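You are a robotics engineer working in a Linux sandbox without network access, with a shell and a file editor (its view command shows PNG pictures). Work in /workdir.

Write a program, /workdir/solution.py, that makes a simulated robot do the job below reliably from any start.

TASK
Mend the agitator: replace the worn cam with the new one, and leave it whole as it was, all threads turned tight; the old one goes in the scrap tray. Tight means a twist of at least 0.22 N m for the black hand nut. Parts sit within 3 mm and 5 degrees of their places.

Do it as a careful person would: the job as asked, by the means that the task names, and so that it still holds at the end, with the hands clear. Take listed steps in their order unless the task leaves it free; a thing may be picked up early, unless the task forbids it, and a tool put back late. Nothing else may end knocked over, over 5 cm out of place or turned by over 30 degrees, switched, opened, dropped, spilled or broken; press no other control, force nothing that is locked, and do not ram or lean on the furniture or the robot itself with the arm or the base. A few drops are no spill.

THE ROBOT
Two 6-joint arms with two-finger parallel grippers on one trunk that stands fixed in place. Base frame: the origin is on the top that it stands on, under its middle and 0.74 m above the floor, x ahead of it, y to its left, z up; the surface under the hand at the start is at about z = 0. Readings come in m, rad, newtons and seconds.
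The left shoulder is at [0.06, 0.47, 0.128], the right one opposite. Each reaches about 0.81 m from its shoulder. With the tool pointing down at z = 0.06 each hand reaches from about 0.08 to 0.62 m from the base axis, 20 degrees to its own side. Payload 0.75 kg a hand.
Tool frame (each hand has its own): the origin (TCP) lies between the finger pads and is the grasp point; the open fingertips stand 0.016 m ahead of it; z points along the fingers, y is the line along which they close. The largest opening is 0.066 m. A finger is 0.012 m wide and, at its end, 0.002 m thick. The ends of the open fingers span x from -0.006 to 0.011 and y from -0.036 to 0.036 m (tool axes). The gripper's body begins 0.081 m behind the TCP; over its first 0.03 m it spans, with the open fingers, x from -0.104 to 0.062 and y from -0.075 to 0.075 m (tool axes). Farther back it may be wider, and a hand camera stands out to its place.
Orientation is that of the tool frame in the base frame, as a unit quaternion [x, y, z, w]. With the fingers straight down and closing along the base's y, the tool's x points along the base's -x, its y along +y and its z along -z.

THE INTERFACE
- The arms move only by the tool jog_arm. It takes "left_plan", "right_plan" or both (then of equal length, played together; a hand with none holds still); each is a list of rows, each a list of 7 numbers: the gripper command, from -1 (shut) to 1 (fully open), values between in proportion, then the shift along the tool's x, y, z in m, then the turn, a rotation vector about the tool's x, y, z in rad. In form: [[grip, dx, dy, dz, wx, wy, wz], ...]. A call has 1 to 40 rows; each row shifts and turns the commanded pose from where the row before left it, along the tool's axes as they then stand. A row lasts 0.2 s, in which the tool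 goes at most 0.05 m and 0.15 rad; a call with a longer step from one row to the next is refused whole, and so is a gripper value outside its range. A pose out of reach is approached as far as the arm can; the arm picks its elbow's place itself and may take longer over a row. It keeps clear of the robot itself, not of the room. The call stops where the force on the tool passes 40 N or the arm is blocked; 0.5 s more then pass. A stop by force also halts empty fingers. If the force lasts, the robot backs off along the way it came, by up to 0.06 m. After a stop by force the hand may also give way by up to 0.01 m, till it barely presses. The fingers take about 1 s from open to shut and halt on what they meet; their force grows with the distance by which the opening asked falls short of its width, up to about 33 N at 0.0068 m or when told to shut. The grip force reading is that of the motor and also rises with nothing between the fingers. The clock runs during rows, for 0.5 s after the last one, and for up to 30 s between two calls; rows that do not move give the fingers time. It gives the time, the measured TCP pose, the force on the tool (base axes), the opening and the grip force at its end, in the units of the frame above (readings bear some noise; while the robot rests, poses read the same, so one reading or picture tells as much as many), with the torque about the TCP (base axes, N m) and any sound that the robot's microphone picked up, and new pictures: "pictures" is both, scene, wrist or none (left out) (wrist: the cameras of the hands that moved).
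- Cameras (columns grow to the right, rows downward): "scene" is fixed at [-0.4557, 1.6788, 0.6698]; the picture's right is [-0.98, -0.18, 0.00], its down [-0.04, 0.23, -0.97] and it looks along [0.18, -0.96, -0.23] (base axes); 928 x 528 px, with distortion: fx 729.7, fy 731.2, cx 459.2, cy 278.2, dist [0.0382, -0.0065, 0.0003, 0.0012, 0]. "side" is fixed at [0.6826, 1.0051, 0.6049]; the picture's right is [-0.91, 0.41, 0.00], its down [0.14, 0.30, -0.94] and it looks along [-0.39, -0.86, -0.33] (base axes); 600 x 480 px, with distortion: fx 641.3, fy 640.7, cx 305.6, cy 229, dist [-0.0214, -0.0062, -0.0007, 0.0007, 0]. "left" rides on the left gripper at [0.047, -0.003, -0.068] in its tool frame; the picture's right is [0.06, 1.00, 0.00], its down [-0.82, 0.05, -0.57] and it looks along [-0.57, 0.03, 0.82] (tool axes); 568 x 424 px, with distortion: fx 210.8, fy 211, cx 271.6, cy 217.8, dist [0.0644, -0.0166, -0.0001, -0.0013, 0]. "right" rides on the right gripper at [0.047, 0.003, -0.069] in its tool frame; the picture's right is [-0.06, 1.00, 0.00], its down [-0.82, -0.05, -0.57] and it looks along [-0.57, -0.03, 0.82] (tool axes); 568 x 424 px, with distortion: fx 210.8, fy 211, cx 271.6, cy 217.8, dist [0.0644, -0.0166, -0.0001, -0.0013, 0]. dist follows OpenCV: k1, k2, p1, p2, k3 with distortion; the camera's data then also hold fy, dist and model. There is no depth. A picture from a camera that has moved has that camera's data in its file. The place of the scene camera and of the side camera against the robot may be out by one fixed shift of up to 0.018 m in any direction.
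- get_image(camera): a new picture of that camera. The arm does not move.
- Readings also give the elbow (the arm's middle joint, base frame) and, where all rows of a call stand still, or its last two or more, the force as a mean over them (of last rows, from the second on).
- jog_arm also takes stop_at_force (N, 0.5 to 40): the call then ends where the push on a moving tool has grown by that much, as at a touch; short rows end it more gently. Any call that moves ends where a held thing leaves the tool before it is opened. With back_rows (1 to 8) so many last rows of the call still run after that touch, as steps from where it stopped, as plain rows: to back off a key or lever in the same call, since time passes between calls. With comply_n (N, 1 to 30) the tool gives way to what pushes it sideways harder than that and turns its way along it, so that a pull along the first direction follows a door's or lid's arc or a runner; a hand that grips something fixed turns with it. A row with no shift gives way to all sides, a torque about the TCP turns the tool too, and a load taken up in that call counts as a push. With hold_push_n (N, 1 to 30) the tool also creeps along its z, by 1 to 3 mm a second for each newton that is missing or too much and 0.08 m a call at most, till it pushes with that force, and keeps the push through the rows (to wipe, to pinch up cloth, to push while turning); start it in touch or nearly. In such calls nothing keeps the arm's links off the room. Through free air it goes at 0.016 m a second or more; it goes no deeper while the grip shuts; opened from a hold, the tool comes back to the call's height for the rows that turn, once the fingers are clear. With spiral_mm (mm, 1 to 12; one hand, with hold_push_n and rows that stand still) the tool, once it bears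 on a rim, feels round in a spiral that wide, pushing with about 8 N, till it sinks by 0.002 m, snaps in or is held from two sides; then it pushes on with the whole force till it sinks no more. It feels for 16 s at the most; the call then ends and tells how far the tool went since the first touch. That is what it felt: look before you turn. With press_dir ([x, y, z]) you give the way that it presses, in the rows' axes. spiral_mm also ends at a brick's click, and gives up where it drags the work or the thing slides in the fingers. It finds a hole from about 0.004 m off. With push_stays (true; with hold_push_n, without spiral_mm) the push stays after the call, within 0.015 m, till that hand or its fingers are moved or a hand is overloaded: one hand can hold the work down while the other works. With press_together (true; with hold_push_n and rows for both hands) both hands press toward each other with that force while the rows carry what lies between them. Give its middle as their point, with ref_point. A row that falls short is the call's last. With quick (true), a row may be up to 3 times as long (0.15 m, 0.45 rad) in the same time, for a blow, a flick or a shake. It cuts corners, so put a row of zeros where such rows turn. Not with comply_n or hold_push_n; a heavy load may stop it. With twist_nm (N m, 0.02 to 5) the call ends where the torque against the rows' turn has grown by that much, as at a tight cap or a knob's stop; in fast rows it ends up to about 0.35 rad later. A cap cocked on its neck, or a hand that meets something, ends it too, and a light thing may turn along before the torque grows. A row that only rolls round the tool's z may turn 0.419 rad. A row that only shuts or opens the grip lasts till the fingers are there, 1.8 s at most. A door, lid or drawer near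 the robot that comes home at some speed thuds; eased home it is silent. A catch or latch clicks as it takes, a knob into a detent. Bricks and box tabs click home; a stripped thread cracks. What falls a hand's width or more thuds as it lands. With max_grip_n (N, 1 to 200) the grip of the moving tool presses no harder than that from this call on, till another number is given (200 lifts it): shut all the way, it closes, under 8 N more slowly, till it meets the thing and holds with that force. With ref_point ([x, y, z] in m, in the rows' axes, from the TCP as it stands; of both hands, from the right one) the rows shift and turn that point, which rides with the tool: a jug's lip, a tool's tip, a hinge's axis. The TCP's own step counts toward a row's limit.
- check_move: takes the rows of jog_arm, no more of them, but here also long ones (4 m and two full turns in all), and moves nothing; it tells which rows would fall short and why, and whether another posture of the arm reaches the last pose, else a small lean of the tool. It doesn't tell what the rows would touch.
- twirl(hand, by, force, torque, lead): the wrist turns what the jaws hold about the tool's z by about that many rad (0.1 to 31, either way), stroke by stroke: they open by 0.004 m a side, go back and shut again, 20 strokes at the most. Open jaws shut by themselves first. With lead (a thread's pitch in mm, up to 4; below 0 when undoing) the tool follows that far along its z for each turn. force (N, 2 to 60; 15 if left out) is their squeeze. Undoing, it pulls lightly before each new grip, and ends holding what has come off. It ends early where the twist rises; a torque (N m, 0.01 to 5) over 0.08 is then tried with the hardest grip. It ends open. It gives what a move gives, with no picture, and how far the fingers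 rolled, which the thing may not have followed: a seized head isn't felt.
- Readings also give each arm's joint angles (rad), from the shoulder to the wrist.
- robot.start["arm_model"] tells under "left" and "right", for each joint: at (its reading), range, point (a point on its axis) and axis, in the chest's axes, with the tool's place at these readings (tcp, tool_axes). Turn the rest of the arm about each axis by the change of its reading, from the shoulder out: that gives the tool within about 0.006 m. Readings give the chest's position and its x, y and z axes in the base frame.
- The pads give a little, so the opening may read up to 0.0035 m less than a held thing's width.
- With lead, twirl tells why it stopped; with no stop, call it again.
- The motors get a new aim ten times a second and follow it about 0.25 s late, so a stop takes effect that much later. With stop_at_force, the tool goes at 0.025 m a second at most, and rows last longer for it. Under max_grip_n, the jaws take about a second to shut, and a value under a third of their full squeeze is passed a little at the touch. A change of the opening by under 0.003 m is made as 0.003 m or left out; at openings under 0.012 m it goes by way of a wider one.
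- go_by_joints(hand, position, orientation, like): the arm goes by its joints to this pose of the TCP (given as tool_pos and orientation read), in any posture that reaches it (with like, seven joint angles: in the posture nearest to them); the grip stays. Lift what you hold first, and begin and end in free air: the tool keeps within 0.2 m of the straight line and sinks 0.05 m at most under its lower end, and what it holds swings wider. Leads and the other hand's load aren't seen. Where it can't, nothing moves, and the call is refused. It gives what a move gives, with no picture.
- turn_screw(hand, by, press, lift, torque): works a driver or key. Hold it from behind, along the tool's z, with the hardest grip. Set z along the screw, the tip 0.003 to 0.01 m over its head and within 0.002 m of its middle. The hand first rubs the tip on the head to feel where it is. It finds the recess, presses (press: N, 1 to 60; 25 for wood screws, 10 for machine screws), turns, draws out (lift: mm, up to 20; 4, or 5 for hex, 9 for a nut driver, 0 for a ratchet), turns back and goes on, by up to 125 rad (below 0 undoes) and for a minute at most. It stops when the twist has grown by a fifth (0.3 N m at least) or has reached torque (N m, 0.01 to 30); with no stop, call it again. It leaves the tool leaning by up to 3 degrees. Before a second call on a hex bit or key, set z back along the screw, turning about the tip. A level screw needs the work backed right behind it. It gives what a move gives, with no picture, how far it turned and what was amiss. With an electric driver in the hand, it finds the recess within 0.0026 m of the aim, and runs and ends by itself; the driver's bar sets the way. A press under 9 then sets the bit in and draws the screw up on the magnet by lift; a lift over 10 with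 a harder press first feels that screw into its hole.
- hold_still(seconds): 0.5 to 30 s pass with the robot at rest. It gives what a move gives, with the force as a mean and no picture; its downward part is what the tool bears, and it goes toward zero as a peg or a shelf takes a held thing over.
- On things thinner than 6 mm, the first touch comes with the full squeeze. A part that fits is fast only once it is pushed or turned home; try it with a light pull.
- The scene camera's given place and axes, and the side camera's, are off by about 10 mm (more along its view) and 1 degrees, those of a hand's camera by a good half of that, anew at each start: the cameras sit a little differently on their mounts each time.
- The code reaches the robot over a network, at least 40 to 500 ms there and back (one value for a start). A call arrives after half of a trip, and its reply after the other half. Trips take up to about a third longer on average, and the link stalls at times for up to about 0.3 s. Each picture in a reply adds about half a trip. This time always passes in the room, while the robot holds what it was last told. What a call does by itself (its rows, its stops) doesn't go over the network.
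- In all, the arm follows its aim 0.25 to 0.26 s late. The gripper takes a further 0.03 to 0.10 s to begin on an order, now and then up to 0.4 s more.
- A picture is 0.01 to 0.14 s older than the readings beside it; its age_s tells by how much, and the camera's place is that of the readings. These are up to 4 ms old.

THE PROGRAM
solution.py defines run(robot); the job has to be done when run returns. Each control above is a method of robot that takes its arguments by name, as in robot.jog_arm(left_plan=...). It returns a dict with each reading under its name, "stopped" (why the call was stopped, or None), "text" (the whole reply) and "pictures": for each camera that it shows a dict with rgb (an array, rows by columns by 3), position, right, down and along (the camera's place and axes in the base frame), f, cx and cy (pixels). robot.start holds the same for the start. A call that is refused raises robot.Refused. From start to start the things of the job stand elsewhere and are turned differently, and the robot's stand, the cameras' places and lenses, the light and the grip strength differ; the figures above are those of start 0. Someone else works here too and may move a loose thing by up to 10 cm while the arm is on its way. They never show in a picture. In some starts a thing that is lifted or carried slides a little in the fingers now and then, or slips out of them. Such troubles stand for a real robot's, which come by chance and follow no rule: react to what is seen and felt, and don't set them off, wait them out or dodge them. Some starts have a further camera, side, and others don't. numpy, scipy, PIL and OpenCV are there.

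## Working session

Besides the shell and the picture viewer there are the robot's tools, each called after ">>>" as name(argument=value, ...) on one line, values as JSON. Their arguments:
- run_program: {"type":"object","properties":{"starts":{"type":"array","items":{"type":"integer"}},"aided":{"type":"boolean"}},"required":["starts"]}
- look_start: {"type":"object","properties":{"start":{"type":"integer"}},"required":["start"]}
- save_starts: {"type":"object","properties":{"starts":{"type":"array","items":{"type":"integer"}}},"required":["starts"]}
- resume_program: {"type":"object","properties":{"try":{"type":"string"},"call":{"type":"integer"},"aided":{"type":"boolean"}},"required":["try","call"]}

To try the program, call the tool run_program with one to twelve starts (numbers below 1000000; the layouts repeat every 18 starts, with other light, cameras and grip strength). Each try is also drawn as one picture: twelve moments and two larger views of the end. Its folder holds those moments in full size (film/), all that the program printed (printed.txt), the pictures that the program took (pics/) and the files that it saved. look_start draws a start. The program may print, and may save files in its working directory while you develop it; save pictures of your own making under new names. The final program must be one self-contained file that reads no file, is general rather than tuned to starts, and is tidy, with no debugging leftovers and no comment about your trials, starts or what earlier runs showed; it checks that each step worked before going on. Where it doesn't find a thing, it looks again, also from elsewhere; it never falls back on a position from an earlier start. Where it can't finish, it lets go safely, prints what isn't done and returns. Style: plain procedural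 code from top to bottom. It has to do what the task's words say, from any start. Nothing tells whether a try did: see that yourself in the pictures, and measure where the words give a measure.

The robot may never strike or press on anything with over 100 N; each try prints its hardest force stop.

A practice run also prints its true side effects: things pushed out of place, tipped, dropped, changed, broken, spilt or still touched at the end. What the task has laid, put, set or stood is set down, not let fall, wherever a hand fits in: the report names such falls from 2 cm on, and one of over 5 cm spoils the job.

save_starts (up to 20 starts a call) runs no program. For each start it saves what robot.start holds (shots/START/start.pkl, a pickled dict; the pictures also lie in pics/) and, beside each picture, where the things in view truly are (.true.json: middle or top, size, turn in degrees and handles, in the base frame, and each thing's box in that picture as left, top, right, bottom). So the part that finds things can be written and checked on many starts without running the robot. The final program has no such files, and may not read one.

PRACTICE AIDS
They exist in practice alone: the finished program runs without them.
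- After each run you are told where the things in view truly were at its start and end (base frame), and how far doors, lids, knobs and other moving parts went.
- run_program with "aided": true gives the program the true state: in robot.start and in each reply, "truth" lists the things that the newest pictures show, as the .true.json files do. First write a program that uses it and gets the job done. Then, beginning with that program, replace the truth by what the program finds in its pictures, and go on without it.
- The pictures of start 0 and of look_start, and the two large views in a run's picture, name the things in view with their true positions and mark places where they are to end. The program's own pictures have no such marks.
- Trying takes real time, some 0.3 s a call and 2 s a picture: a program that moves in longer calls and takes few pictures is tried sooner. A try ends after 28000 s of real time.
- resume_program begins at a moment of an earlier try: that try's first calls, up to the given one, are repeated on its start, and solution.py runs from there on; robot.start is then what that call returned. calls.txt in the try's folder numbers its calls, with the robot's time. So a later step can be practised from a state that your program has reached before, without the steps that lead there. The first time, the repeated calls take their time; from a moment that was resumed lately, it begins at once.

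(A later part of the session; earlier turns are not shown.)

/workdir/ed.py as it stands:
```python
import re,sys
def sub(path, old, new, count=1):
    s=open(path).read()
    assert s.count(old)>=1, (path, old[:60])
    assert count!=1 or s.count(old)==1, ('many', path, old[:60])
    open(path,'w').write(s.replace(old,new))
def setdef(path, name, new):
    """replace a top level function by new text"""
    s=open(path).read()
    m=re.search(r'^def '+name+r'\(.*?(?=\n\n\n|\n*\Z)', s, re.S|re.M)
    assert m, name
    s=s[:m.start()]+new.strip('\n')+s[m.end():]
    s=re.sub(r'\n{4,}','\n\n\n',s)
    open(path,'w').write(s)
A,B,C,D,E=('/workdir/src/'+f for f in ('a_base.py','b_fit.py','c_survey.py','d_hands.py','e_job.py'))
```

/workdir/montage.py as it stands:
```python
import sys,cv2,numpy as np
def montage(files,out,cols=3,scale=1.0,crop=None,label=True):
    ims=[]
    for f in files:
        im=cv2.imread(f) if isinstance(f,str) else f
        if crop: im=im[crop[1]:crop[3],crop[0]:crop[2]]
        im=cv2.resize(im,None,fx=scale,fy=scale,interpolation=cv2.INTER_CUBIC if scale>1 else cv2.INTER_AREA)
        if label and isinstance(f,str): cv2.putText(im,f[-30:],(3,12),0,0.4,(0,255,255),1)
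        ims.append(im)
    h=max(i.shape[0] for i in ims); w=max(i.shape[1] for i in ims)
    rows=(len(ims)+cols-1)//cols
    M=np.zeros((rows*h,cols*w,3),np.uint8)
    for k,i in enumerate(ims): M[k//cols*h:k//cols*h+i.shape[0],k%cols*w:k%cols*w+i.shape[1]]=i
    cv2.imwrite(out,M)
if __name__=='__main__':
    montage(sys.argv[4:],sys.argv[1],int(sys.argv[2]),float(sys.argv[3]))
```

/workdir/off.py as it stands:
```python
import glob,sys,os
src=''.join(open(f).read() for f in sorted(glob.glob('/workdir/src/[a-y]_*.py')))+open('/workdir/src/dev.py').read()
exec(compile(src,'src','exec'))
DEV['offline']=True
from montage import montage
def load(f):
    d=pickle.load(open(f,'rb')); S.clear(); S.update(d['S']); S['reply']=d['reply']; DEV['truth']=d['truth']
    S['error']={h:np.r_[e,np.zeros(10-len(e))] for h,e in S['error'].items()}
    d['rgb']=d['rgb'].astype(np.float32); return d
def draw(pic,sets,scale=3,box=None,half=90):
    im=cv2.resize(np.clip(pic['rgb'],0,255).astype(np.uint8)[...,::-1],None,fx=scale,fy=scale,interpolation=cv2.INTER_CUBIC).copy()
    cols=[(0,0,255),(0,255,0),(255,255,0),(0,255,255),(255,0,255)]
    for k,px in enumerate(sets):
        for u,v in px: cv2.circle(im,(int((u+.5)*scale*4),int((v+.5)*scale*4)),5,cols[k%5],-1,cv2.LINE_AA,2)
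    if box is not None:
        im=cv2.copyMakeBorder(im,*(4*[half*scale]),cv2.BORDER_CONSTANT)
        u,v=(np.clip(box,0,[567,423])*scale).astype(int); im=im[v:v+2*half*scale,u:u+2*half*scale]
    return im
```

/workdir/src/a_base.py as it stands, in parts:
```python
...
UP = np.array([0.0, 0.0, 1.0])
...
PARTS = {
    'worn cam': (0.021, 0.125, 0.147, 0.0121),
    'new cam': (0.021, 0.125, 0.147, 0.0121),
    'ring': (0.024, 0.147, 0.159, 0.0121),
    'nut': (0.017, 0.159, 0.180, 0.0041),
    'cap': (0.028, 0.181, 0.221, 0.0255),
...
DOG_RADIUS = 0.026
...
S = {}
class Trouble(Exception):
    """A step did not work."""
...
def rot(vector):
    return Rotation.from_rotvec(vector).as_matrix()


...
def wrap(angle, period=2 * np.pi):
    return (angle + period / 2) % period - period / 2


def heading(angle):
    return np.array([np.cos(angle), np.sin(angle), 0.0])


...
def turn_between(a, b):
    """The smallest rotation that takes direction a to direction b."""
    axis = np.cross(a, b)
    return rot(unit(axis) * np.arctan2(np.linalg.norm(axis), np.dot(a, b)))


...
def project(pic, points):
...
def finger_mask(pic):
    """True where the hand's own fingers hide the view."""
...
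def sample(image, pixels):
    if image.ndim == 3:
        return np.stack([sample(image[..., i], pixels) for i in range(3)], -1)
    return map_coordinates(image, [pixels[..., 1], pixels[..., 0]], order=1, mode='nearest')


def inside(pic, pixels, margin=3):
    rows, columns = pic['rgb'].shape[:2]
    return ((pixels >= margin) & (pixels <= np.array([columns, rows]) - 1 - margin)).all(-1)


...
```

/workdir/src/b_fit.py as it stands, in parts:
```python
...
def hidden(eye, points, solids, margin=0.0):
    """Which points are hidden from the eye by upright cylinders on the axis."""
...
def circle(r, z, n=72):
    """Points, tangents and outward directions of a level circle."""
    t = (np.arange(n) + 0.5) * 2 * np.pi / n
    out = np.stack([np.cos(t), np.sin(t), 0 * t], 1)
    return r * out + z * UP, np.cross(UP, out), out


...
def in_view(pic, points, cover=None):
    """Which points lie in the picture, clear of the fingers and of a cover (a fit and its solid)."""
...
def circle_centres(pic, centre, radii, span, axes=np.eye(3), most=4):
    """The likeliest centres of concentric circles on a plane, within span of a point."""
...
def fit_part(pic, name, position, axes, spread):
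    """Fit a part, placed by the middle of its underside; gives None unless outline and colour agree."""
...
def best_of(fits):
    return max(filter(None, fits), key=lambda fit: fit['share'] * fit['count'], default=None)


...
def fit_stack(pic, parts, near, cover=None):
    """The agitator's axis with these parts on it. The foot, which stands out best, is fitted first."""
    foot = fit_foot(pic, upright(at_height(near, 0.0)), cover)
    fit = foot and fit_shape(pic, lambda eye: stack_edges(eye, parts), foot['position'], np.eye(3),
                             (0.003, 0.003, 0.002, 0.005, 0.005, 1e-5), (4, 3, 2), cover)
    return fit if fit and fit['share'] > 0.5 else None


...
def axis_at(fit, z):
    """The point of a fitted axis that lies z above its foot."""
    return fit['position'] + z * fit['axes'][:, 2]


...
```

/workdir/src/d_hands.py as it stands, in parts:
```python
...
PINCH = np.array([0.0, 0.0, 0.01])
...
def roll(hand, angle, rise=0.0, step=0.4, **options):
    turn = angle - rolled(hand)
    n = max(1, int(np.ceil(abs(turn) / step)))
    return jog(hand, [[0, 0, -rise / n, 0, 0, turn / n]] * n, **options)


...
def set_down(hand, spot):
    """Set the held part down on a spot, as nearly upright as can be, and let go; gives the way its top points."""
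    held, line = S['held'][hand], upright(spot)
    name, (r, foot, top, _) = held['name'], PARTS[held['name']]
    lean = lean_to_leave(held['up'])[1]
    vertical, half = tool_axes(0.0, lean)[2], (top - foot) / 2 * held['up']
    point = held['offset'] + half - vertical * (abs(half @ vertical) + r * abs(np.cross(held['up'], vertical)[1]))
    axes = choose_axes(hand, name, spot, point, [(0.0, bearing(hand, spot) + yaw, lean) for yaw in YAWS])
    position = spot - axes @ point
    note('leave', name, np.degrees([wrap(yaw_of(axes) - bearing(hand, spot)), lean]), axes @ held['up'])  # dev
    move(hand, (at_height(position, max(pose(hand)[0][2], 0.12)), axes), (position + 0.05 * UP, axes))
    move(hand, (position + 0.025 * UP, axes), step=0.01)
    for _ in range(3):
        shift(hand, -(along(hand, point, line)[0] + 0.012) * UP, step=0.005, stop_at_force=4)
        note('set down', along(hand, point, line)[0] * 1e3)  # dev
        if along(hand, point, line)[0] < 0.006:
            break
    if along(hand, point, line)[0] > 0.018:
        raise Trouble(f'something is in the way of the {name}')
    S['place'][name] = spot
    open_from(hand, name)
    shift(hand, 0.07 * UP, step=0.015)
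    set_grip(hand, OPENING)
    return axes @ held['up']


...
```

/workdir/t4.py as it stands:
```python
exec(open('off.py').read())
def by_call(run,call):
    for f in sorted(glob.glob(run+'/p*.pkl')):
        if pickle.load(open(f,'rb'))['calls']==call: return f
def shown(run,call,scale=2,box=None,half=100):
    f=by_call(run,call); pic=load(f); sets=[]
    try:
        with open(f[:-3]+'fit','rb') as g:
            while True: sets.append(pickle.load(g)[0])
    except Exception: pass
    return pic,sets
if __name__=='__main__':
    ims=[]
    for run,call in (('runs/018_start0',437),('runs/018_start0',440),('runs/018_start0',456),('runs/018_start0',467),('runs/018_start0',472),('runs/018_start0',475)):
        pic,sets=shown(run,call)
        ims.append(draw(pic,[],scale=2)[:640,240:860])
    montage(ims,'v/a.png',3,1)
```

View /workdir/v/a.png

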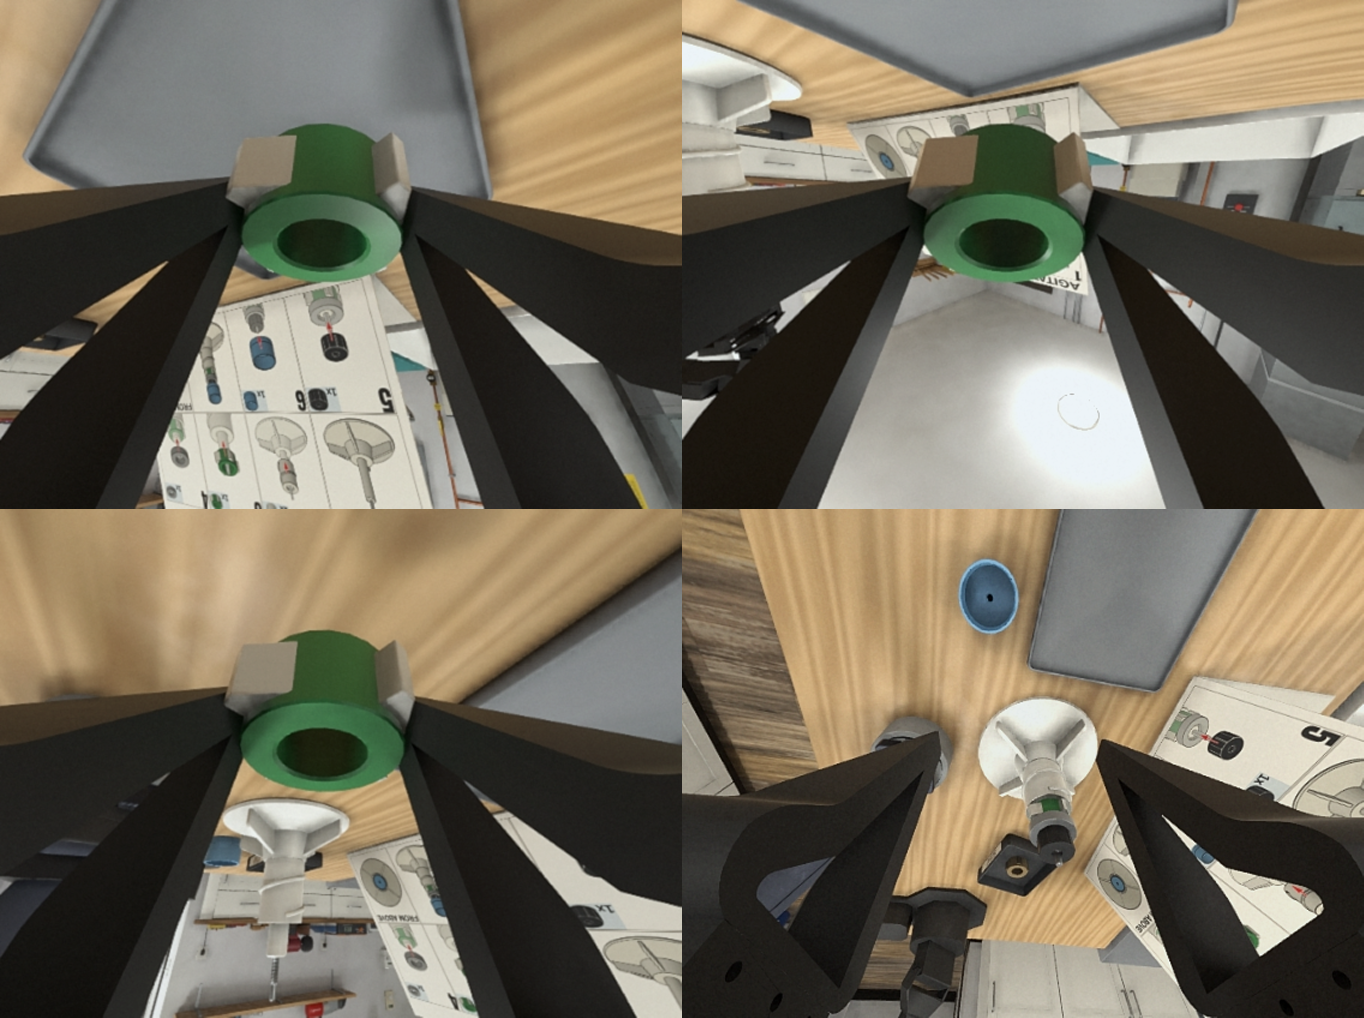

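```bash
cd /workdir
grep -h "held new cam" runs/02[356]_start*/dbg.txt | awk '{print}' | cut -c1-110 | awk 'NR%7==0' | head -24
python3 - <<'EOF'
import glob,pickle,re
for run in sorted(glob.glob('/workdir/runs/02[356]_start*')):
    seq=[]
    for f in sorted(glob.glob(run+'/p*.pkl')):
        d=pickle.load(open(f,'rb')); t=d['truth']
        if 'new cam' in d['S'].get('on',[]) and 'new cam' in t:
            k=(len(d['S']['on']), round(t['new cam']['yaw']-t['agitator base']['yaw']), round(t['agitator auger']['yaw']-t['agitator base']['yaw']), round(t['agitator base']['yaw']))
            if not seq or seq[-1][:2]!=k[:2]: seq.append(k)
    print(run[-11:],' '.join('%d:%d/%d/%d'%k for k in seq))
EOF
```

```text
[256 399s] held new cam [ 4.34 -0.03 23.24] [-20.89   0.78] 0.630 68 [ 85.72 130.25  90.35]
[254 384s] held new cam [ 3.61  0.   28.42] [-10.42  -0.13] 0.690 78 [55.47 97.33 61.83]
[244 312s] held new cam [ 1.1   0.24 26.13] [-2.91 -0.99] 0.640 71 [ 54.84 103.35  63.17]
[263 341s] held new cam [-0.14  0.17 25.16] [ 0.64 -1.06] 0.651 71 [37.32 79.85 46.5 ]
[257 328s] held new cam [-0.36  0.37 27.11] [-1.2  -1.64] 0.632 72 [50.5  98.74 58.53]
[239 334s] held new cam [-0.76  0.31 25.24] [-1.32 -1.17] 0.649 72 [ 58.74 114.13  68.4 ]
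[301 422s] held new cam [-0.67  0.43 23.52] [-1.36 -2.19] 0.606 66 [ 53.46 105.39  61.05]
[362 500s] held new cam [-2.32  0.15 24.45] [-0.75 -1.28] 0.625 70 [ 56.66 110.41  66.13]
[249 314s] held new cam [ 1.73 -0.03 25.42] [-5.3  -0.02] 0.658 73 [49.05 99.1  59.1 ]
[262 344s] held new cam [-1.41  0.12 24.75] [ 1.88 -0.91] 0.655 72 [39.22 80.9  45.42]
[326 428s] held new cam [-1.85  0.21 25.74] [ 1.95 -1.31] 0.646 73 [47.88 92.62 54.13]
[385 501s] held new cam [-1.25  0.22 24.2 ] [ 0.35 -1.23] 0.577 64 [40.5  82.04 46.4 ]
[448 589s] held new cam [-2.49  0.08 26.36] [ 1.91 -0.91] 0.664 75 [43.95 88.9  50.45]
[256 327s] held new cam [-2.06  0.48 26.4 ] [ 0.77 -0.88] 0.616 69 [ 78.4  133.33  88.31]
[247 346s] held new cam [-14.86   0.79  57.59] [-56.74   0.36] 0.770 57 [23.11 35.63 17.99]
[386 540s] held new cam [ 4.46  0.16 21.9 ] [-24.29  -0.33] 0.629 66 [ 75.01 140.64  88.13]
[274 406s] held new cam [-1.3   0.1  26.34] [-1.31 -1.69] 0.627 69 [48.33 93.32 56.05]
[262 347s] held new cam [-1.05  0.18 26.33] [ 1.93 -1.14] 0.643 72 [39.74 82.73 46.4 ]
[257 416s] held new cam [-0.53  0.01 25.91] [-0.76  0.82] 0.586 65 [ 72.23 109.49  75.92]
[253 335s] held new cam [ 1.26  0.08 26.64] [-4.84 -0.22] 0.613 68 [ 60.26 100.34  68.52]
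023_start19 
023_start20 1:6/-1/-128 2:6/-1/-128 3:6/-1/-128 4:6/-1/-128
023_start21 1:-42/-1/-76 2:-41/0/-76 3:-41/0/-76 4:-41/0/-76
023_start22 1:-40/1/-90 1:-39/2/-89 2:-39/2/-89 3:-39/2/-89 4:-39/2/-89
023_start25 1:-48/0/-79 2:-48/1/-79 3:-48/1/-79 4:-48/1/-79
023_start26 1:-24/0/-102 1:-23/0/-102 2:-23/0/-102 3:-23/0/-102 4:-23/0/-102
023_start28 1:-9/-1/-118 1:-8/0/-118 2:-8/0/-118 3:-8/0/-118 4:-8/0/-118
023_start32 1:-4/1/-122 2:-4/1/-122 3:-4/1/-122 4:-5/0/-121
025_start54 1:-70/1/-53 2:-70/0/-52 3:-70/1/-52 4:-70/1/-52
025_start55 1:-13/1/-105 2:-13/1/-105 3:-13/1/-105 4:-13/1/-105
025_start59 1:-49/0/-80 1:-48/1/-80 2:-48/1/-80 3:-48/1/-80 4:-48/1/-80
025_start60 1:-10/0/-108 2:-10/0/-108 3:-10/0/-108 4:-10/0/-108
025_start62 1:-24/0/-102 2:-24/0/-102 3:-24/0/-102 4:-24/0/-102
025_start63 
025_start65 1:-44/0/-83 2:-44/0/-83 3:-44/0/-83 4:-44/0/-83 4:-43/0/-83
025_start66 1:-19/0/-109 1:-17/3/-108 2:-17/3/-108 3:-16/3/-108 4:-16/3/-108
025_start67 1:-28/1/-87 2:-29/2/-87 3:-27/3/-88 4:-27/3/-88
025_start69 
025_start70 1:-15/-2/-108 2:-15/-2/-108 3:15/-1/-109 4:15/-1/-109
025_start71 1:-37/-1/-82 1:-16/-1/-82 2:-16/-1/-82 3:-16/-1/-83 4:-17/-2/-82
026_start19 1:-12/2/-105 2:-13/1/-105 3:-12/2/-106 4:-12/2/-106
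026_start32 1:-3/1/-123 2:-3/0/-122 3:-3/1/-122 4:-3/1/-122
026_start59 1:222/4/-78 1:223/6/-78 2:223/6/-78 3:223/6/-78 4:223/6/-78 4:222/5/-77
026_start63 1:-16/0/-107 1:-15/1/-107 2:-15/1/-107 3:-15/1/-107 4:-15/1/-107
026_start67 1:-25/1/-87 2:-25/1/-87 3:-25/1/-87 4:-25/1/-87
026_start69 1:16/0/-139 1:17/2/-139 2:17/2/-139 3:17/1/-139 4:17/1/-139
026_start70 1:-16/-4/-108 2:-16/-4/-108 2:-14/-2/-108 3:-14/-2/-108 4:-13/-1/-109
026_start73 1:-12/1/-105 2:-12/1/-105 2:-13/1/-105 3:-13/1/-105 4:-13/1/-105 4:-12/1/-105
026_start78 1:-10/-1/-108 2:-10/-1/-108 3:-9/0/-109 4:-9/0/-109
026_start79 1:-44/2/-79 2:-44/2/-79 3:-43/3/-79 4:-43/2/-78
026_start80 1:-24/-1/-102 1:-23/0/-102 2:-23/0/-102 3:-23/0/-102 4:-23/0/-102
026_start84 1:-19/1/-108 2:-19/1/-107 3:-18/1/-107 4:-18/2/-107
```

```bash
cd /workdir && cat > t19.py <<'EOF'
exec(open('t4.py').read().split("if __name__")[0])
ims=[]
for run in ('runs/026_start19','runs/026_start80'):
    for f in sorted(glob.glob(run+'/p*.pkl')):
        d=pickle.load(open(f,'rb'))
        if d['S'].get('on')==['new cam'] and not d['S']['held']:
            pic=load(f); h=pic['hand']; c=axis_at(S['stack'][h],.09)
            px=project(pic,c)
            if inside(pic,px,40) and np.linalg.norm((pic['eye']-c)[:2])<.12:
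                print(f,h,pic['calls'],(pic['eye']-c)*1e3,S['holding']); ims.append(draw(pic,[],scale=3,box=px,half=100))
montage(ims[:4],'v/a.png',2,1)
EOF
python3 t19.py
```

```text
runs/026_start19/p044.pkl left 291 [-18.86  50.14 198.3 ] right
runs/026_start19/p046.pkl left 296 [-31.98  64.31 225.54] right
runs/026_start80/p043.pkl left 303 [-21.81  65.72 198.17] None
runs/026_start80/p044.pkl left 306 [-27.61  83.12 223.77] None
runs/026_start80/p046.pkl right 319 [-29.57 -54.57 226.98] left
```

View /workdir/v/a.png

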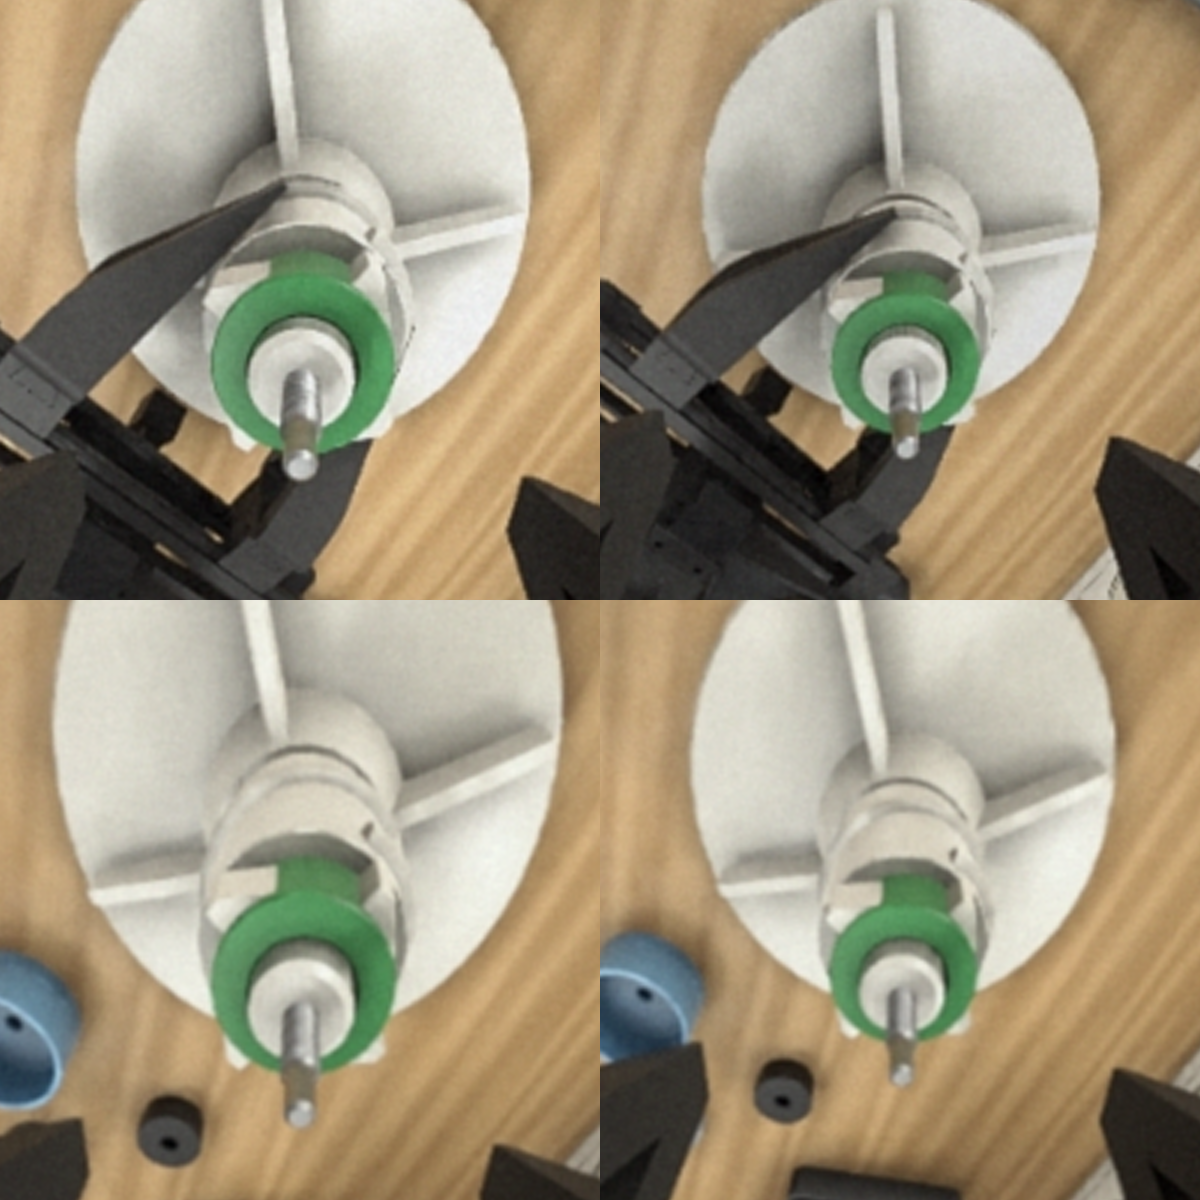

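```bash
cd /workdir && cat > t20.py <<'EOF'
exec(open('t4.py').read().split("if __name__")[0])
note=lambda *a: None
data=[]
for run in sorted(glob.glob('runs/02[356]_start*')):
    for f in sorted(glob.glob(run+'/p*.pkl')):
        d=pickle.load(open(f,'rb'))
        if d['S'].get('on')==['new cam'] and not d['S']['held']:
            pic=load(f); h=pic['hand']; c=axis_at(S['stack'][h],.09)
            if inside(pic,project(pic,c),40) and np.linalg.norm((pic['eye']-c)[:2])<.14:
                fit=fit_stack(pic,['new cam'],S['stack'][h]['position'])
                if fit:
                    finger_mask(pic)
                    t=d['truth']; data.append((f,{k:pic[k] for k in ('rgb','eye','axes','f','fy','cx','cy','dist','fingers','hand')},{k:fit[k] for k in ('position','axes')},t['agitator base']['yaw'],t['new cam']['yaw'],S['worker']))
pickle.dump(data,open('yaws.pkl','wb')); print(len(data))
EOF
python3 t20.py
cat > t21.py <<'EOF'
exec(open('off.py').read())
data=pickle.load(open('yaws.pkl','rb'))
# mean picture in the (r,z) plane of the vane
rs=np.arange(.03,.095,.004); zs=np.arange(0,.06,.003)
acc=np.zeros((len(zs),len(rs))); n=acc*0
for f,pic,fit,by,cy,w in data:
    g=np.log(pic['rgb'].mean(2)+10)
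    for k in range(4):
        a=np.radians(by+45+90*k); u=heading(a); v=np.cross(UP,u)
        e=pic['eye']-fit['position']
        if abs(e@v)<.04: continue
        X=rs[None,:,None]*u+zs[:,None,None]*UP
        ok=~hidden(e,X.reshape(-1,3),[(0.031,.05,.15,0)]).reshape(X.shape[:2])
        val=[sample(g,project(pic,fit['position']+X+s*v)) for s in (-.004,0,.004)]
        ok&=np.minimum(np.minimum(val[0],val[1]),val[2])>4.5
        acc+=ok*(val[1]-(val[0]+val[2])/2); n+=ok
np.set_printoptions(precision=0); print('   ',rs*1e3)
for z,row in zip(zs[::-1],(acc/np.maximum(n,1))[::-1]): print('%3.0f'%(z*1e3),(row*1e3).round().astype(int))
EOF
python3 t21.py
```

```text
73
    [30. 34. 38. 42. 46. 50. 54. 58. 62. 66. 70. 74. 78. 82. 86. 90. 94.]
 57 [   0   17  -16  -62  -93 -112 -113 -100  -94  -78  -60  -17   -2    1   -5    0    6]
 54 [  0  99  83  29 -26 -59 -82 -87 -93 -82 -72 -30  -3   2  -4   0   6]
 51 [  0 172 172 122  66  23 -20 -53 -70 -74 -67 -42  -6  -1  -5  -1   7]
 48 [  0 208 230 191 152 113  65  20 -21 -43 -48 -47  -1   1  -4  -3   6]
 45 [184 209 247 225 209 182 146 101  46  10 -11 -28  -5   1  -3  -3   6]
 42 [164 177 222 219 223 217 200 169 112  78  43  17   9   5   2  -1   5]
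 39 [ 25 114 162 173 201 210 216 204 161 135  98  70  42  11   2   0   7]
 36 [-19  31  83 103 141 169 193 202 184 169 145 113  90  11  -2   1   2]
 33 [-49 -40  11  37  68 103 138 167 169 172 169 140 125  27  -2   3   2]
 30 [-59 -88 -31 -14   8  33  69 108 136 149 157 150 131  72   0   4   7]
 27 [ -62 -108  -34  -30  -25  -15   11   44   72  104  123  134  126  101    1    5    8]
 24 [ -61 -107   -1  -16  -26  -30  -24   -4   17   50   76   96   96   86   10    4   10]
 21 [-50 -85  38  16  -6 -23 -28 -25 -16  10  26  45  53  37  26   4  13]
 18 [-41 -59  67  45  18  -1 -15 -27 -27 -12  -4   5  14  -6  23   3   8]
 15 [-28 -38  83  56  35  18   2 -13 -25 -17 -20 -21 -20 -44   1   3   9]
 12 [-21 -21  76  46  31  23  12  -2 -13 -13 -23 -37 -43 -72 -32   4   7]
  9 [ -8 -11  32  10   8   9   6   1  -5  -6 -23 -34 -54 -89 -51   3   5]
  6 [ -8  -6 -19 -51 -37 -22 -18 -13 -11 -16 -24 -37 -56 -93 -58   2   2]
  3 [ -11   -5  -62 -114  -94  -66  -59  -41  -32  -29  -25  -28  -52  -83  -63    0    0]
  0 [ -16   -7  -94 -159 -137 -110 -101  -80  -65  -49  -43  -37  -51  -72  -59    2   -9]
```

```bash
cd /workdir && cat > t21.py <<'EOF'
exec(open('off.py').read())
data=pickle.load(open('yaws.pkl','rb'))
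def vane_angle(pic, stack):
    scores = []
    for r, z in np.linspace((0.044, 0.043), (0.08, 0.029), 10):
        X, across, _ = circle(r, z, 360)
        left, ridge, right = (np.log(sample(pic['rgb'], project(pic, stack['position'] + X + s * across)).mean(1) + 10)
                              for s in (-0.004, 0.0, 0.004))
        free = ~hidden(pic['eye'] - stack['position'], X, [(0.031, 0.05, 0.15, 0)]) & in_view(pic, stack['position'] + X)
        scores.append(free * (np.minimum(left, right) > 4.3) * np.clip(np.minimum(ridge - left, ridge - right)*A+(1-A)*(ridge-(left+right)/2), -0.1, 0.2))
    score = np.sum(scores, 0).reshape(4, 90).sum(0)
    score=sum(np.roll(score,k) for k in (-2,-1,0,1,2))
    return np.radians(np.argmax(score) + 0.5), score.max()
def seated_dog_angle(pic, stack, z, r):
    toward = np.arctan2(*(pic['eye'] - stack['position'])[1::-1])
    angles = toward + np.radians(np.arange(-44.5, 45))
    X = r * np.stack([np.cos(angles), np.sin(angles), 0 * angles], 1) + axis_at(stack, 0.125 + z)
    red, green, _ = sample(pic['rgb'], project(pic, X)).T
    s=(np.log((red+10) / (green+10)) * np.exp(4j * angles)).mean()
    return np.angle(s) / 4, abs(s)
for A in (0,.5,1):
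    e=np.array([(np.degrees(wrap(v[0]-np.radians(by+45),np.pi/2)),v[1]) for f,pic,fit,by,cy,w in data for v in [vane_angle(pic,fit)]])
    print(A,e[:,0].mean(),e[:,0].std(),np.abs(e[:,0]).max(),np.sort(e[:,1])[[0,5,36]])
for r in (.019,.021,.023):
  for z in (.004,.008,.012,.016):
    e=np.array([(np.degrees(wrap(v[0]-np.radians(cy),np.pi/2)),v[1],pic['hand']=='left') for f,pic,fit,by,cy,w in data for v in [seated_dog_angle(pic,fit,z,r)]])
    print(r,z,[(round(e[e[:,2]==k,0].mean(),1),round(e[e[:,2]==k,0].std(),1)) for k in (0,1)],np.sort(e[:,1])[[0,5,36]])
EOF
python3 t21.py | sed 's/np.float64//g'
```

```text
0 0.07534246575342833 2.4321916843798586 19.500000000000007 [ 0.97 10.14 15.7 ]
0.5 -0.1575342465753386 0.8145791094421148 1.5000000000000084 [ 0.26  7.1  12.04]
1 -0.10273972602739224 0.8232865315790037 1.5000000000000084 [0.2  4.53 7.72]
0.019 0.004 [((0.6), (1.3)), ((-2.8), (2.3))] [0.02 0.06 0.08]
0.019 0.008 [((1.4), (1.3)), ((-3.5), (4.8))] [0.01 0.04 0.08]
0.019 0.012 [((1.3), (2.9)), ((-2.6), (7.9))] [0.   0.01 0.06]
0.019 0.016 [((-2.7), (5.9)), ((4.8), (8.0))] [0.01 0.01 0.02]
0.021 0.004 [((-0.2), (1.8)), ((-0.6), (1.7))] [0.03 0.04 0.08]
0.021 0.008 [((-0.1), (1.8)), ((-0.7), (1.6))] [0.04 0.05 0.09]
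0.021 0.012 [((0.3), (1.3)), ((-1.0), (1.6))] [0.05 0.06 0.09]
0.021 0.016 [((0.5), (1.3)), ((-1.2), (1.7))] [0.05 0.06 0.08]
0.023 0.004 [((1.4), (3.3)), ((0.1), (2.6))] [0.01 0.01 0.02]
0.023 0.008 [((-1.0), (2.4)), ((0.7), (2.3))] [0.01 0.02 0.04]
0.023 0.012 [((-2.2), (2.6)), ((0.9), (1.8))] [0.02 0.02 0.07]
0.023 0.016 [((-1.9), (2.5)), ((0.7), (1.6))] [0.02 0.03 0.09]
```

```bash
cd /workdir && python3 - <<'EOF'
exec(open('/workdir/ed.py').read())
setdef(B,'find_part','''
def find_part(pic, name, near, span, axes=np.eye(3), rises=(0.0,), lean=0.02, possible=bool):
    """A part that stands along the axes' z, with its underside within span of near."""
    r, foot, top, bore = PARTS[name]
    lift = (top - foot) * axes[:, 2]
    fits = [fit_part(pic, name, centre - lift, axes, (0.01, 0.01, 0.006, lean, lean, 1e-5))
            for rise in rises
            for centre in circle_centres(pic, near + lift + rise * axes[:, 2], (r, bore), span, axes)]
    return best_of(fit for fit in fits if fit and possible(fit))
''')
setdef(D,'see_held','''
def see_held(hand, pic):
    """Measure how the part lies in the fingers now; it may have slid or swung between them."""
    held = S['held'][hand]
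    p, R = pic['tool']

    def between_pads(fit):
        axis = np.linspace(fit['position'], axis_at(fit, fit['solid'][2]), 9)
        return np.linalg.norm(axis - p - R @ PINCH, axis=1).min() < 0.015

    def search(swings, span, rises):
        return best_of(find_part(pic, held['name'], p + R @ held['offset'], span,
                                 turn_between(UP, R @ rot([0, swung, 0]) @ held['up']), rises, 0.1, between_pads)
                       for swung in swings)

    fit = search([0.0], 0.012, (-0.006, 0.0, 0.006))
    if fit is None or fit['share'] < 0.55:
        fit = best_of([fit, search(np.radians([-45, -30, -15, 0, 15, 30, 45]), 0.025, (-0.016, -0.008, 0.0, 0.008))])
    if fit is None:
        raise Trouble(f"the {held['name']} does not lie well in the fingers")
    held.update(offset=(fit['position'] - p) @ R, up=fit['axes'][:, 2] @ R)
    note('held', held['name'], held['offset'] * 1e3, np.degrees(held['up'][:2]), fit['share'], fit['count'], fit['colour'])  # dev
    return dict(fit, solid=(max(fit['solid'][0], DOG_RADIUS * (held['name'] == 'new cam')), *fit['solid'][1:]))
''')
EOF
cat > t22.py <<'EOF'
exec(open('t4.py').read().split("if __name__")[0])
import copy,re
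out=[]
def note(*a): out.append(a)
# every in-hand picture: usual search, and forced wide search from a wrong guess
import multiprocessing as mp
def one(f):
    d=pickle.load(open(f,'rb')); h=d['hand']
    if h not in d['S']['held']: return None
    pic=load(f); held=S['held'][h]; h0=copy.deepcopy(held)
    res=[]
    for k,(dz,sw) in enumerate(((0,0),(-.012,.35))):
        held.update(offset=h0['offset']+[0,0,dz],up=rot([0,sw,0])@h0['up'])
        try:
            fit=see_held(h,pic); res.append((held['offset'].copy(),held['up'].copy(),fit['share']))
        except Trouble: res.append(None)
    return f,h0['name'],h0['offset'],h0['up'],res
fs=sorted(glob.glob('runs/026_start*/p*.pkl')+glob.glob('runs/025_start69/p*.pkl')+glob.glob('runs/025_start59/p*.pkl'))
with mp.Pool(8) as P: R=[r for r in P.map(one,fs,chunksize=8) if r]
print(len(R))
for f,name,o,u,res in R:
    bad=[r is None or np.linalg.norm(r[0]-o)>.005 or np.linalg.norm(r[1]-u)>.12 for r in res]
    if any(bad): print(f[5:],name,o*1e3,np.degrees(u[0]).round(),[r and (r[0]*1e3,round(np.degrees(r[1][0])),round(float(r[2]),2)) for r in res])
EOF
nproc; OMP_NUM_THREADS=1 timeout 560 python3 t22.py | sed 's/array//g' | cut -c1-200 | head -60
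```

```text
2
257
025_start59/p015.pkl cap [-0.09  0.   26.21] -0.0 [(([-0.87, -0.47, 26.55]), 3, 0.69), (([ 0.89, -1.42, 25.37]), -8, 0.61)]
025_start59/p041.pkl new cam [ 6.97 -0.   25.06] -25.0 [(([ 6.08,  0.31, 23.71]), -26, 0.55), (([ 3.72, -0.48, 26.13]), -55, 0.47)]
025_start59/p052.pkl ring [ 0.35 -0.07 23.58] 1.0 [(([ 0.57, -0.11, 23.15]), 1, 0.69), (([ 2.14,  0.1 , 19.87]), -7, 0.55)]
025_start59/p082.pkl cap [ 0.54  0.   26.93] -0.0 [(([ 0.51, -0.17, 26.82]), 1, 0.87), (([ 1.82,  0.28, 25.88]), -9, 0.7)]
025_start59/p083.pkl cap [ 0.51 -0.17 26.82] 1.0 [(([ 0.15, -0.61, 26.75]), 2, 0.77), (([-3.72, -0.72, 29.86]), -5, 0.53)]
025_start69/p015.pkl cap [-0.72  0.   25.47] -0.0 [(([-26.02,  -0.02,  29.48]), 42, 0.78), None]
026_start19/p060.pkl nut [-1.3   0.04 25.48] 1.0 [(([-1.35,  0.02, 25.5 ]), 1, 0.89), (([ 5.76, -2.35, 17.81]), -20, 0.57)]
026_start32/p069.pkl cap [-0.44 -0.   26.81] -0.0 [(([-0.83, -0.13, 26.39]), 1, 0.88), (([ 0.6 ,  0.33, 25.22]), -7, 0.74)]
026_start32/p070.pkl cap [-0.83 -0.13 26.39] 1.0 [(([-0.96, -0.09, 26.4 ]), 1, 0.69), (([ 0.24, -0.39, 25.38]), -6, 0.62)]
026_start59/p040.pkl new cam [ 5.21  0.   23.89] -25.0 [(([ 4.08, -0.03, 22.45]), -26, 0.51), (([ 2.51, -0.5 , 24.2 ]), -55, 0.45)]
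026_start59/p041.pkl new cam [-12.05   0.76  50.11] -57.0 [None, None]
026_start59/p042.pkl new cam [-14.86   0.79  57.59] -57.0 [None, None]
026_start59/p043.pkl new cam [-12.71   0.62  51.21] -57.0 [None, None]
026_start59/p044.pkl new cam [-13.15   0.64  51.86] -57.0 [None, (([ 4.44,  1.44, 23.7 ]), -56, 0.52)]
026_start59/p045.pkl new cam [-12.64   0.64  51.11] -57.0 [None, (([-2.61,  5.28, 24.78]), -49, 0.65)]
026_start59/p046.pkl new cam [-12.7    0.52  51.2 ] -57.0 [None, (([-2.3 ,  6.36, 23.16]), -49, 0.69)]
026_start59/p069.pkl new cam [ 4.46  0.16 21.9 ] -24.0 [(([ 4.48,  0.16, 21.9 ]), -24, 0.67), (([-1.6 , -2.76, 14.84]), -42, 0.63)]
026_start59/p097.pkl cap [-0.47 -0.27 24.25] 1.0 [(([-0.73, -0.47, 24.19]), 2, 0.81), (([ 6.27,  2.42, 18.85]), -6, 0.49)]
026_start63/p068.pkl cap [ 0.46 -0.   25.48] -2.0 [(([-0.05, -0.1 , 25.22]), 0, 0.85), (([ 1.59, -0.51, 24.04]), -9, 0.7)]
026_start63/p069.pkl cap [-0.05 -0.1  25.22] 0.0 [(([-0.38, -0.33, 25.33]), 1, 0.66), (([ 1.48, -1.16, 23.65]), -10, 0.71)]
026_start67/p071.pkl cap [-1.07 -0.   24.7 ] -2.0 [(([-1.23,  0.61, 24.58]), 1, 0.9), (([-1.55,  0.45, 24.27]), 6, 0.94)]
026_start67/p073.pkl cap [-1.54  0.87 24.79] 1.0 [(([-1.08,  0.46, 24.52]), 0, 0.85), (([ 0.11,  0.45, 23.69]), -6, 0.85)]
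026_start67/p074.pkl cap [-1.08  0.46 24.52] 0.0 [(([-1.05,  0.52, 24.51]), 0, 0.82), (([ 0.71,  0.96, 23.01]), -8, 0.71)]
026_start69/p015.pkl cap [-1.12  0.   26.95] 0.0 [(([-2.02,  0.36, 27.94]), 0, 0.59), (([ 7.79,  2.97, 19.81]), -10, 0.56)]
026_start69/p025.pkl ring [ 0.48 -0.   22.09] -1.0 [(([-0.32,  0.13, 22.66]), 0, 0.72), (([ 1.26,  0.14, 19.34]), -10, 0.56)]
026_start69/p042.pkl new cam [ 1.97 -0.21 25.93] -8.0 [(([ 2.41, -0.06, 25.52]), -8, 0.6), (([ 9.26, -1.99, 17.41]), -55, 0.55)]
026_start69/p061.pkl nut [-0.36 -0.17 26.37] -0.0 [(([-0.25, -0.11, 25.85]), 0, 0.66), (([ 1.38,  0.13, 17.66]), 8, 0.64)]
026_start69/p078.pkl cap [-0.58 -0.   24.78] -0.0 [(([-1.45, -0.68, 24.97]), 0, 0.75), (([ 0.66, -0.43, 23.6 ]), -10, 0.68)]
026_start73/p015.pkl cap [ 1.01  0.   26.61] -5.0 [(([ 0.85, -0.11, 26.54]), -2, 0.71), (([-0.83,  0.5 , 27.69]), 2, 0.53)]
026_start78/p042.pkl new cam [-0.91  0.   25.06] 0.0 [(([ 2.03,  1.05, 20.73]), -3, 0.57), (([-1.38,  1.1 , 22.74]), 4, 0.53)]
026_start78/p043.pkl new cam [ 2.03  1.05 20.73] -3.0 [(([-1.46,  0.26, 24.5 ]), 1, 0.61), (([-1.54,  0.23, 24.52]), 1, 0.59)]
026_start79/p015.pkl cap [-0.24 -0.   25.2 ] 0.0 [(([-0.03, -0.01, 25.17]), 2, 0.84), (([-0.11,  0.03, 24.32]), 8, 0.83)]
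026_start79/p082.pkl cap [-0.76 -0.   26.21] 0.0 [(([-0.18, -0.16, 25.82]), 1, 0.82), (([ 1.95,  0.4 , 24.29]), -9, 0.74)]
026_start79/p093.pkl cap [-1.1   0.   25.24] 1.0 [(([-1.19,  0.37, 25.16]), 2, 0.94), (([ 0.81, -0.39, 23.72]), -9, 0.65)]
026_start79/p095.pkl cap [-1.3   0.33 25.11] 2.0 [(([-1.14,  0.31, 24.98]), 3, 0.99), (([ 0.83,  0.76, 23.7 ]), -7, 0.75)]
026_start80/p015.pkl cap [ 0.68  0.   26.37] -0.0 [(([ 0.08,  0.14, 26.73]), 2, 0.67), (([-6.88, -0.02, 30.15]), 11, 0.55)]
026_start80/p072.pkl cap [-0.72 -0.32 27.49] -0.0 [(([-0.69, -0.14, 27.46]), 0, 0.8), (([ 0.18, -0.38, 27.23]), -9, 0.62)]
```

```bash
cd /workdir && python3 - <<'EOF'
exec(open('/workdir/ed.py').read())
sub(D,'''    fit = search([0.0], 0.012, (-0.006, 0.0, 0.006))
    if fit is None or fit['share'] < 0.55:
        fit = best_of([fit, search(np.radians([-45, -30, -15, 0, 15, 30, 45]), 0.025, (-0.016, -0.008, 0.0, 0.008))])
    if fit is None:
        raise Trouble(f"the {held['name']} does not lie well in the fingers")
    held.update(offset=(fit['position'] - p) @ R, up=fit['axes'][:, 2] @ R)
''','''    for _ in range(3):
        fit, before = search([0.0], 0.012, (-0.006, 0.0, 0.006)), held['up']
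        if fit is None or fit['share'] < 0.6:
            other = search(np.radians([-45, -30, -15, 0, 15, 30, 45]), 0.025, (-0.016, -0.008, 0.0, 0.008))
            if fit is None or (other and other['share'] > fit['share'] + 0.15):
                fit = other
        if fit is None:
            raise Trouble(f"the {held['name']} does not lie well in the fingers")
        held.update(offset=(fit['position'] - p) @ R, up=fit['axes'][:, 2] @ R)
        if np.linalg.norm(held['up'] - before) < 0.06:
            break
''')
EOF
sed -i "s/fs=sorted(glob.glob('runs\/026_start\*\/p\*.pkl')/fs=sorted(glob.glob('runs\/026_start[67]*\/p*.pkl')+glob.glob('runs\/026_start59\/p040.pkl')/; s/mp.Pool(8)/mp.Pool(2)/" t22.py
OMP_NUM_THREADS=1 timeout 560 python3 t22.py | sed 's/array//g' | cut -c1-200 | head -30
python3 -c "
import pickle; d=pickle.load(open('/workdir/runs/025_start69/p015.pkl','rb')); print(d['truth']['blue softener cap'], d['tool'])"
```

```text
160
025_start59/p041.pkl new cam [ 6.97 -0.   25.06] -25.0 [(([ 6.08,  0.31, 23.71]), -26, 0.55), (([ 3.57, -0.49, 26.31]), -55, 0.49)]
025_start59/p043.pkl new cam [ 5.85  0.06 24.18] -25.0 [(([ 5.81,  0.14, 24.33]), -24, 0.6), (([-2.22, -3.58, 19.63]), -40, 0.48)]
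025_start59/p044.pkl new cam [ 5.81  0.14 24.33] -24.0 [(([ 5.82,  0.13, 24.3 ]), -24, 0.65), (([-2.64, -3.43, 19.22]), -41, 0.53)]
025_start69/p015.pkl cap [-0.72  0.   25.47] -0.0 [(([-26.09,  -0.99,  29.43]), 42, 0.75), None]
026_start69/p042.pkl new cam [ 1.97 -0.21 25.93] -8.0 [(([ 2.41, -0.06, 25.52]), -8, 0.6), (([ 8.98, -1.53, 17.64]), -55, 0.66)]
026_start69/p061.pkl nut [-0.36 -0.17 26.37] -0.0 [(([-0.25, -0.11, 25.85]), 0, 0.66), (([ 1.44,  0.07, 17.52]), 8, 0.64)]
026_start78/p033.pkl worn cam [-0.57 -0.66 24.72] -6.0 [(([-0.15, -0.76, 24.24]), -8, 0.62), (([ 5.67, -2.41, 17.07]), -24, 0.48)]
026_start78/p042.pkl new cam [-0.91  0.   25.06] 0.0 [(([-1.49,  0.44, 24.46]), 1, 0.55), (([ 2.9 , -0.49, 20.62]), -19, 0.49)]
026_start78/p043.pkl new cam [ 2.03  1.05 20.73] -3.0 [(([-1.47,  0.24, 24.48]), 1, 0.6), (([-1.47,  0.24, 24.48]), 1, 0.6)]
026_start79/p044.pkl new cam [-0.82  0.06 26.23] 1.0 [(([-0.87, -0.12, 26.17]), 1, 0.63), (([ 9.16, -1.75,  8.08]), -21, 0.51)]
{'name': 'blue softener cap', 'centre': [0.205, -0.097, 0.205], 'size': [0.056, 0.053, 0.04], 'yaw': -143.0, 'tilt': 7, 'foot_top_z': [0.18, 0.229]} (array([ 0.21504566, -0.10191308,  0.22309246]), array([[-3.72968395e-01, -9.27842146e-01,  1.87823901e-03],
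       [-9.27823779e-01,  3.72972864e-01,  5.85480517e-03],
       [-6.13286718e-03,  4.40982475e-04, -9.99981097e-01]]))
```

```bash
cd /workdir && cat > t23.py <<'EOF'
exec(open('t4.py').read().split("if __name__")[0])
pic=load('runs/025_start69/p015.pkl'); h=pic['hand']; held=S['held'][h]; p,R=pic['tool']
fits=[]
for sw in (-45,-30,-15,0,15,30,45):
    f=find_part(pic,'cap',p+R@held['offset'],.025,turn_between(UP,R@rot([0,np.radians(sw),0])@held['up']),(-.016,-.008,0,.008),.1)
    if f: print(sw,(f['position']-p)@R*1e3,np.degrees(f['axes'][:,2]@R)[:2],round(f['share'],2),f['count']); fits.append(f)
f=find_part(pic,'cap',p+R@held['offset'],.012,turn_between(UP,R@held['up']),(-.006,0,.006),.1)
print(f and ((f['position']-p)@R*1e3,np.degrees(f['axes'][:,2]@R)[:2],round(f['share'],2),f['count']))
ims=[draw(pic,[project(pic,f['edges'][0]@f['axes'].T+f['position']) for f in (fits[0],fits[len(fits)//2])],scale=2)]
pic=load('runs/026_start69/p015.pkl'); ims.append(draw(pic,[],scale=2))
montage([i[100:700,250:900] for i in ims],'v/a.png',2,1)
EOF
python3 t23.py
```

```text
-45 [-26.02  -0.02  29.48] [41.75  1.15] 0.78 68
-15 [-5.25  0.08 36.33] [9.05 0.53] 0.61 53
None
```

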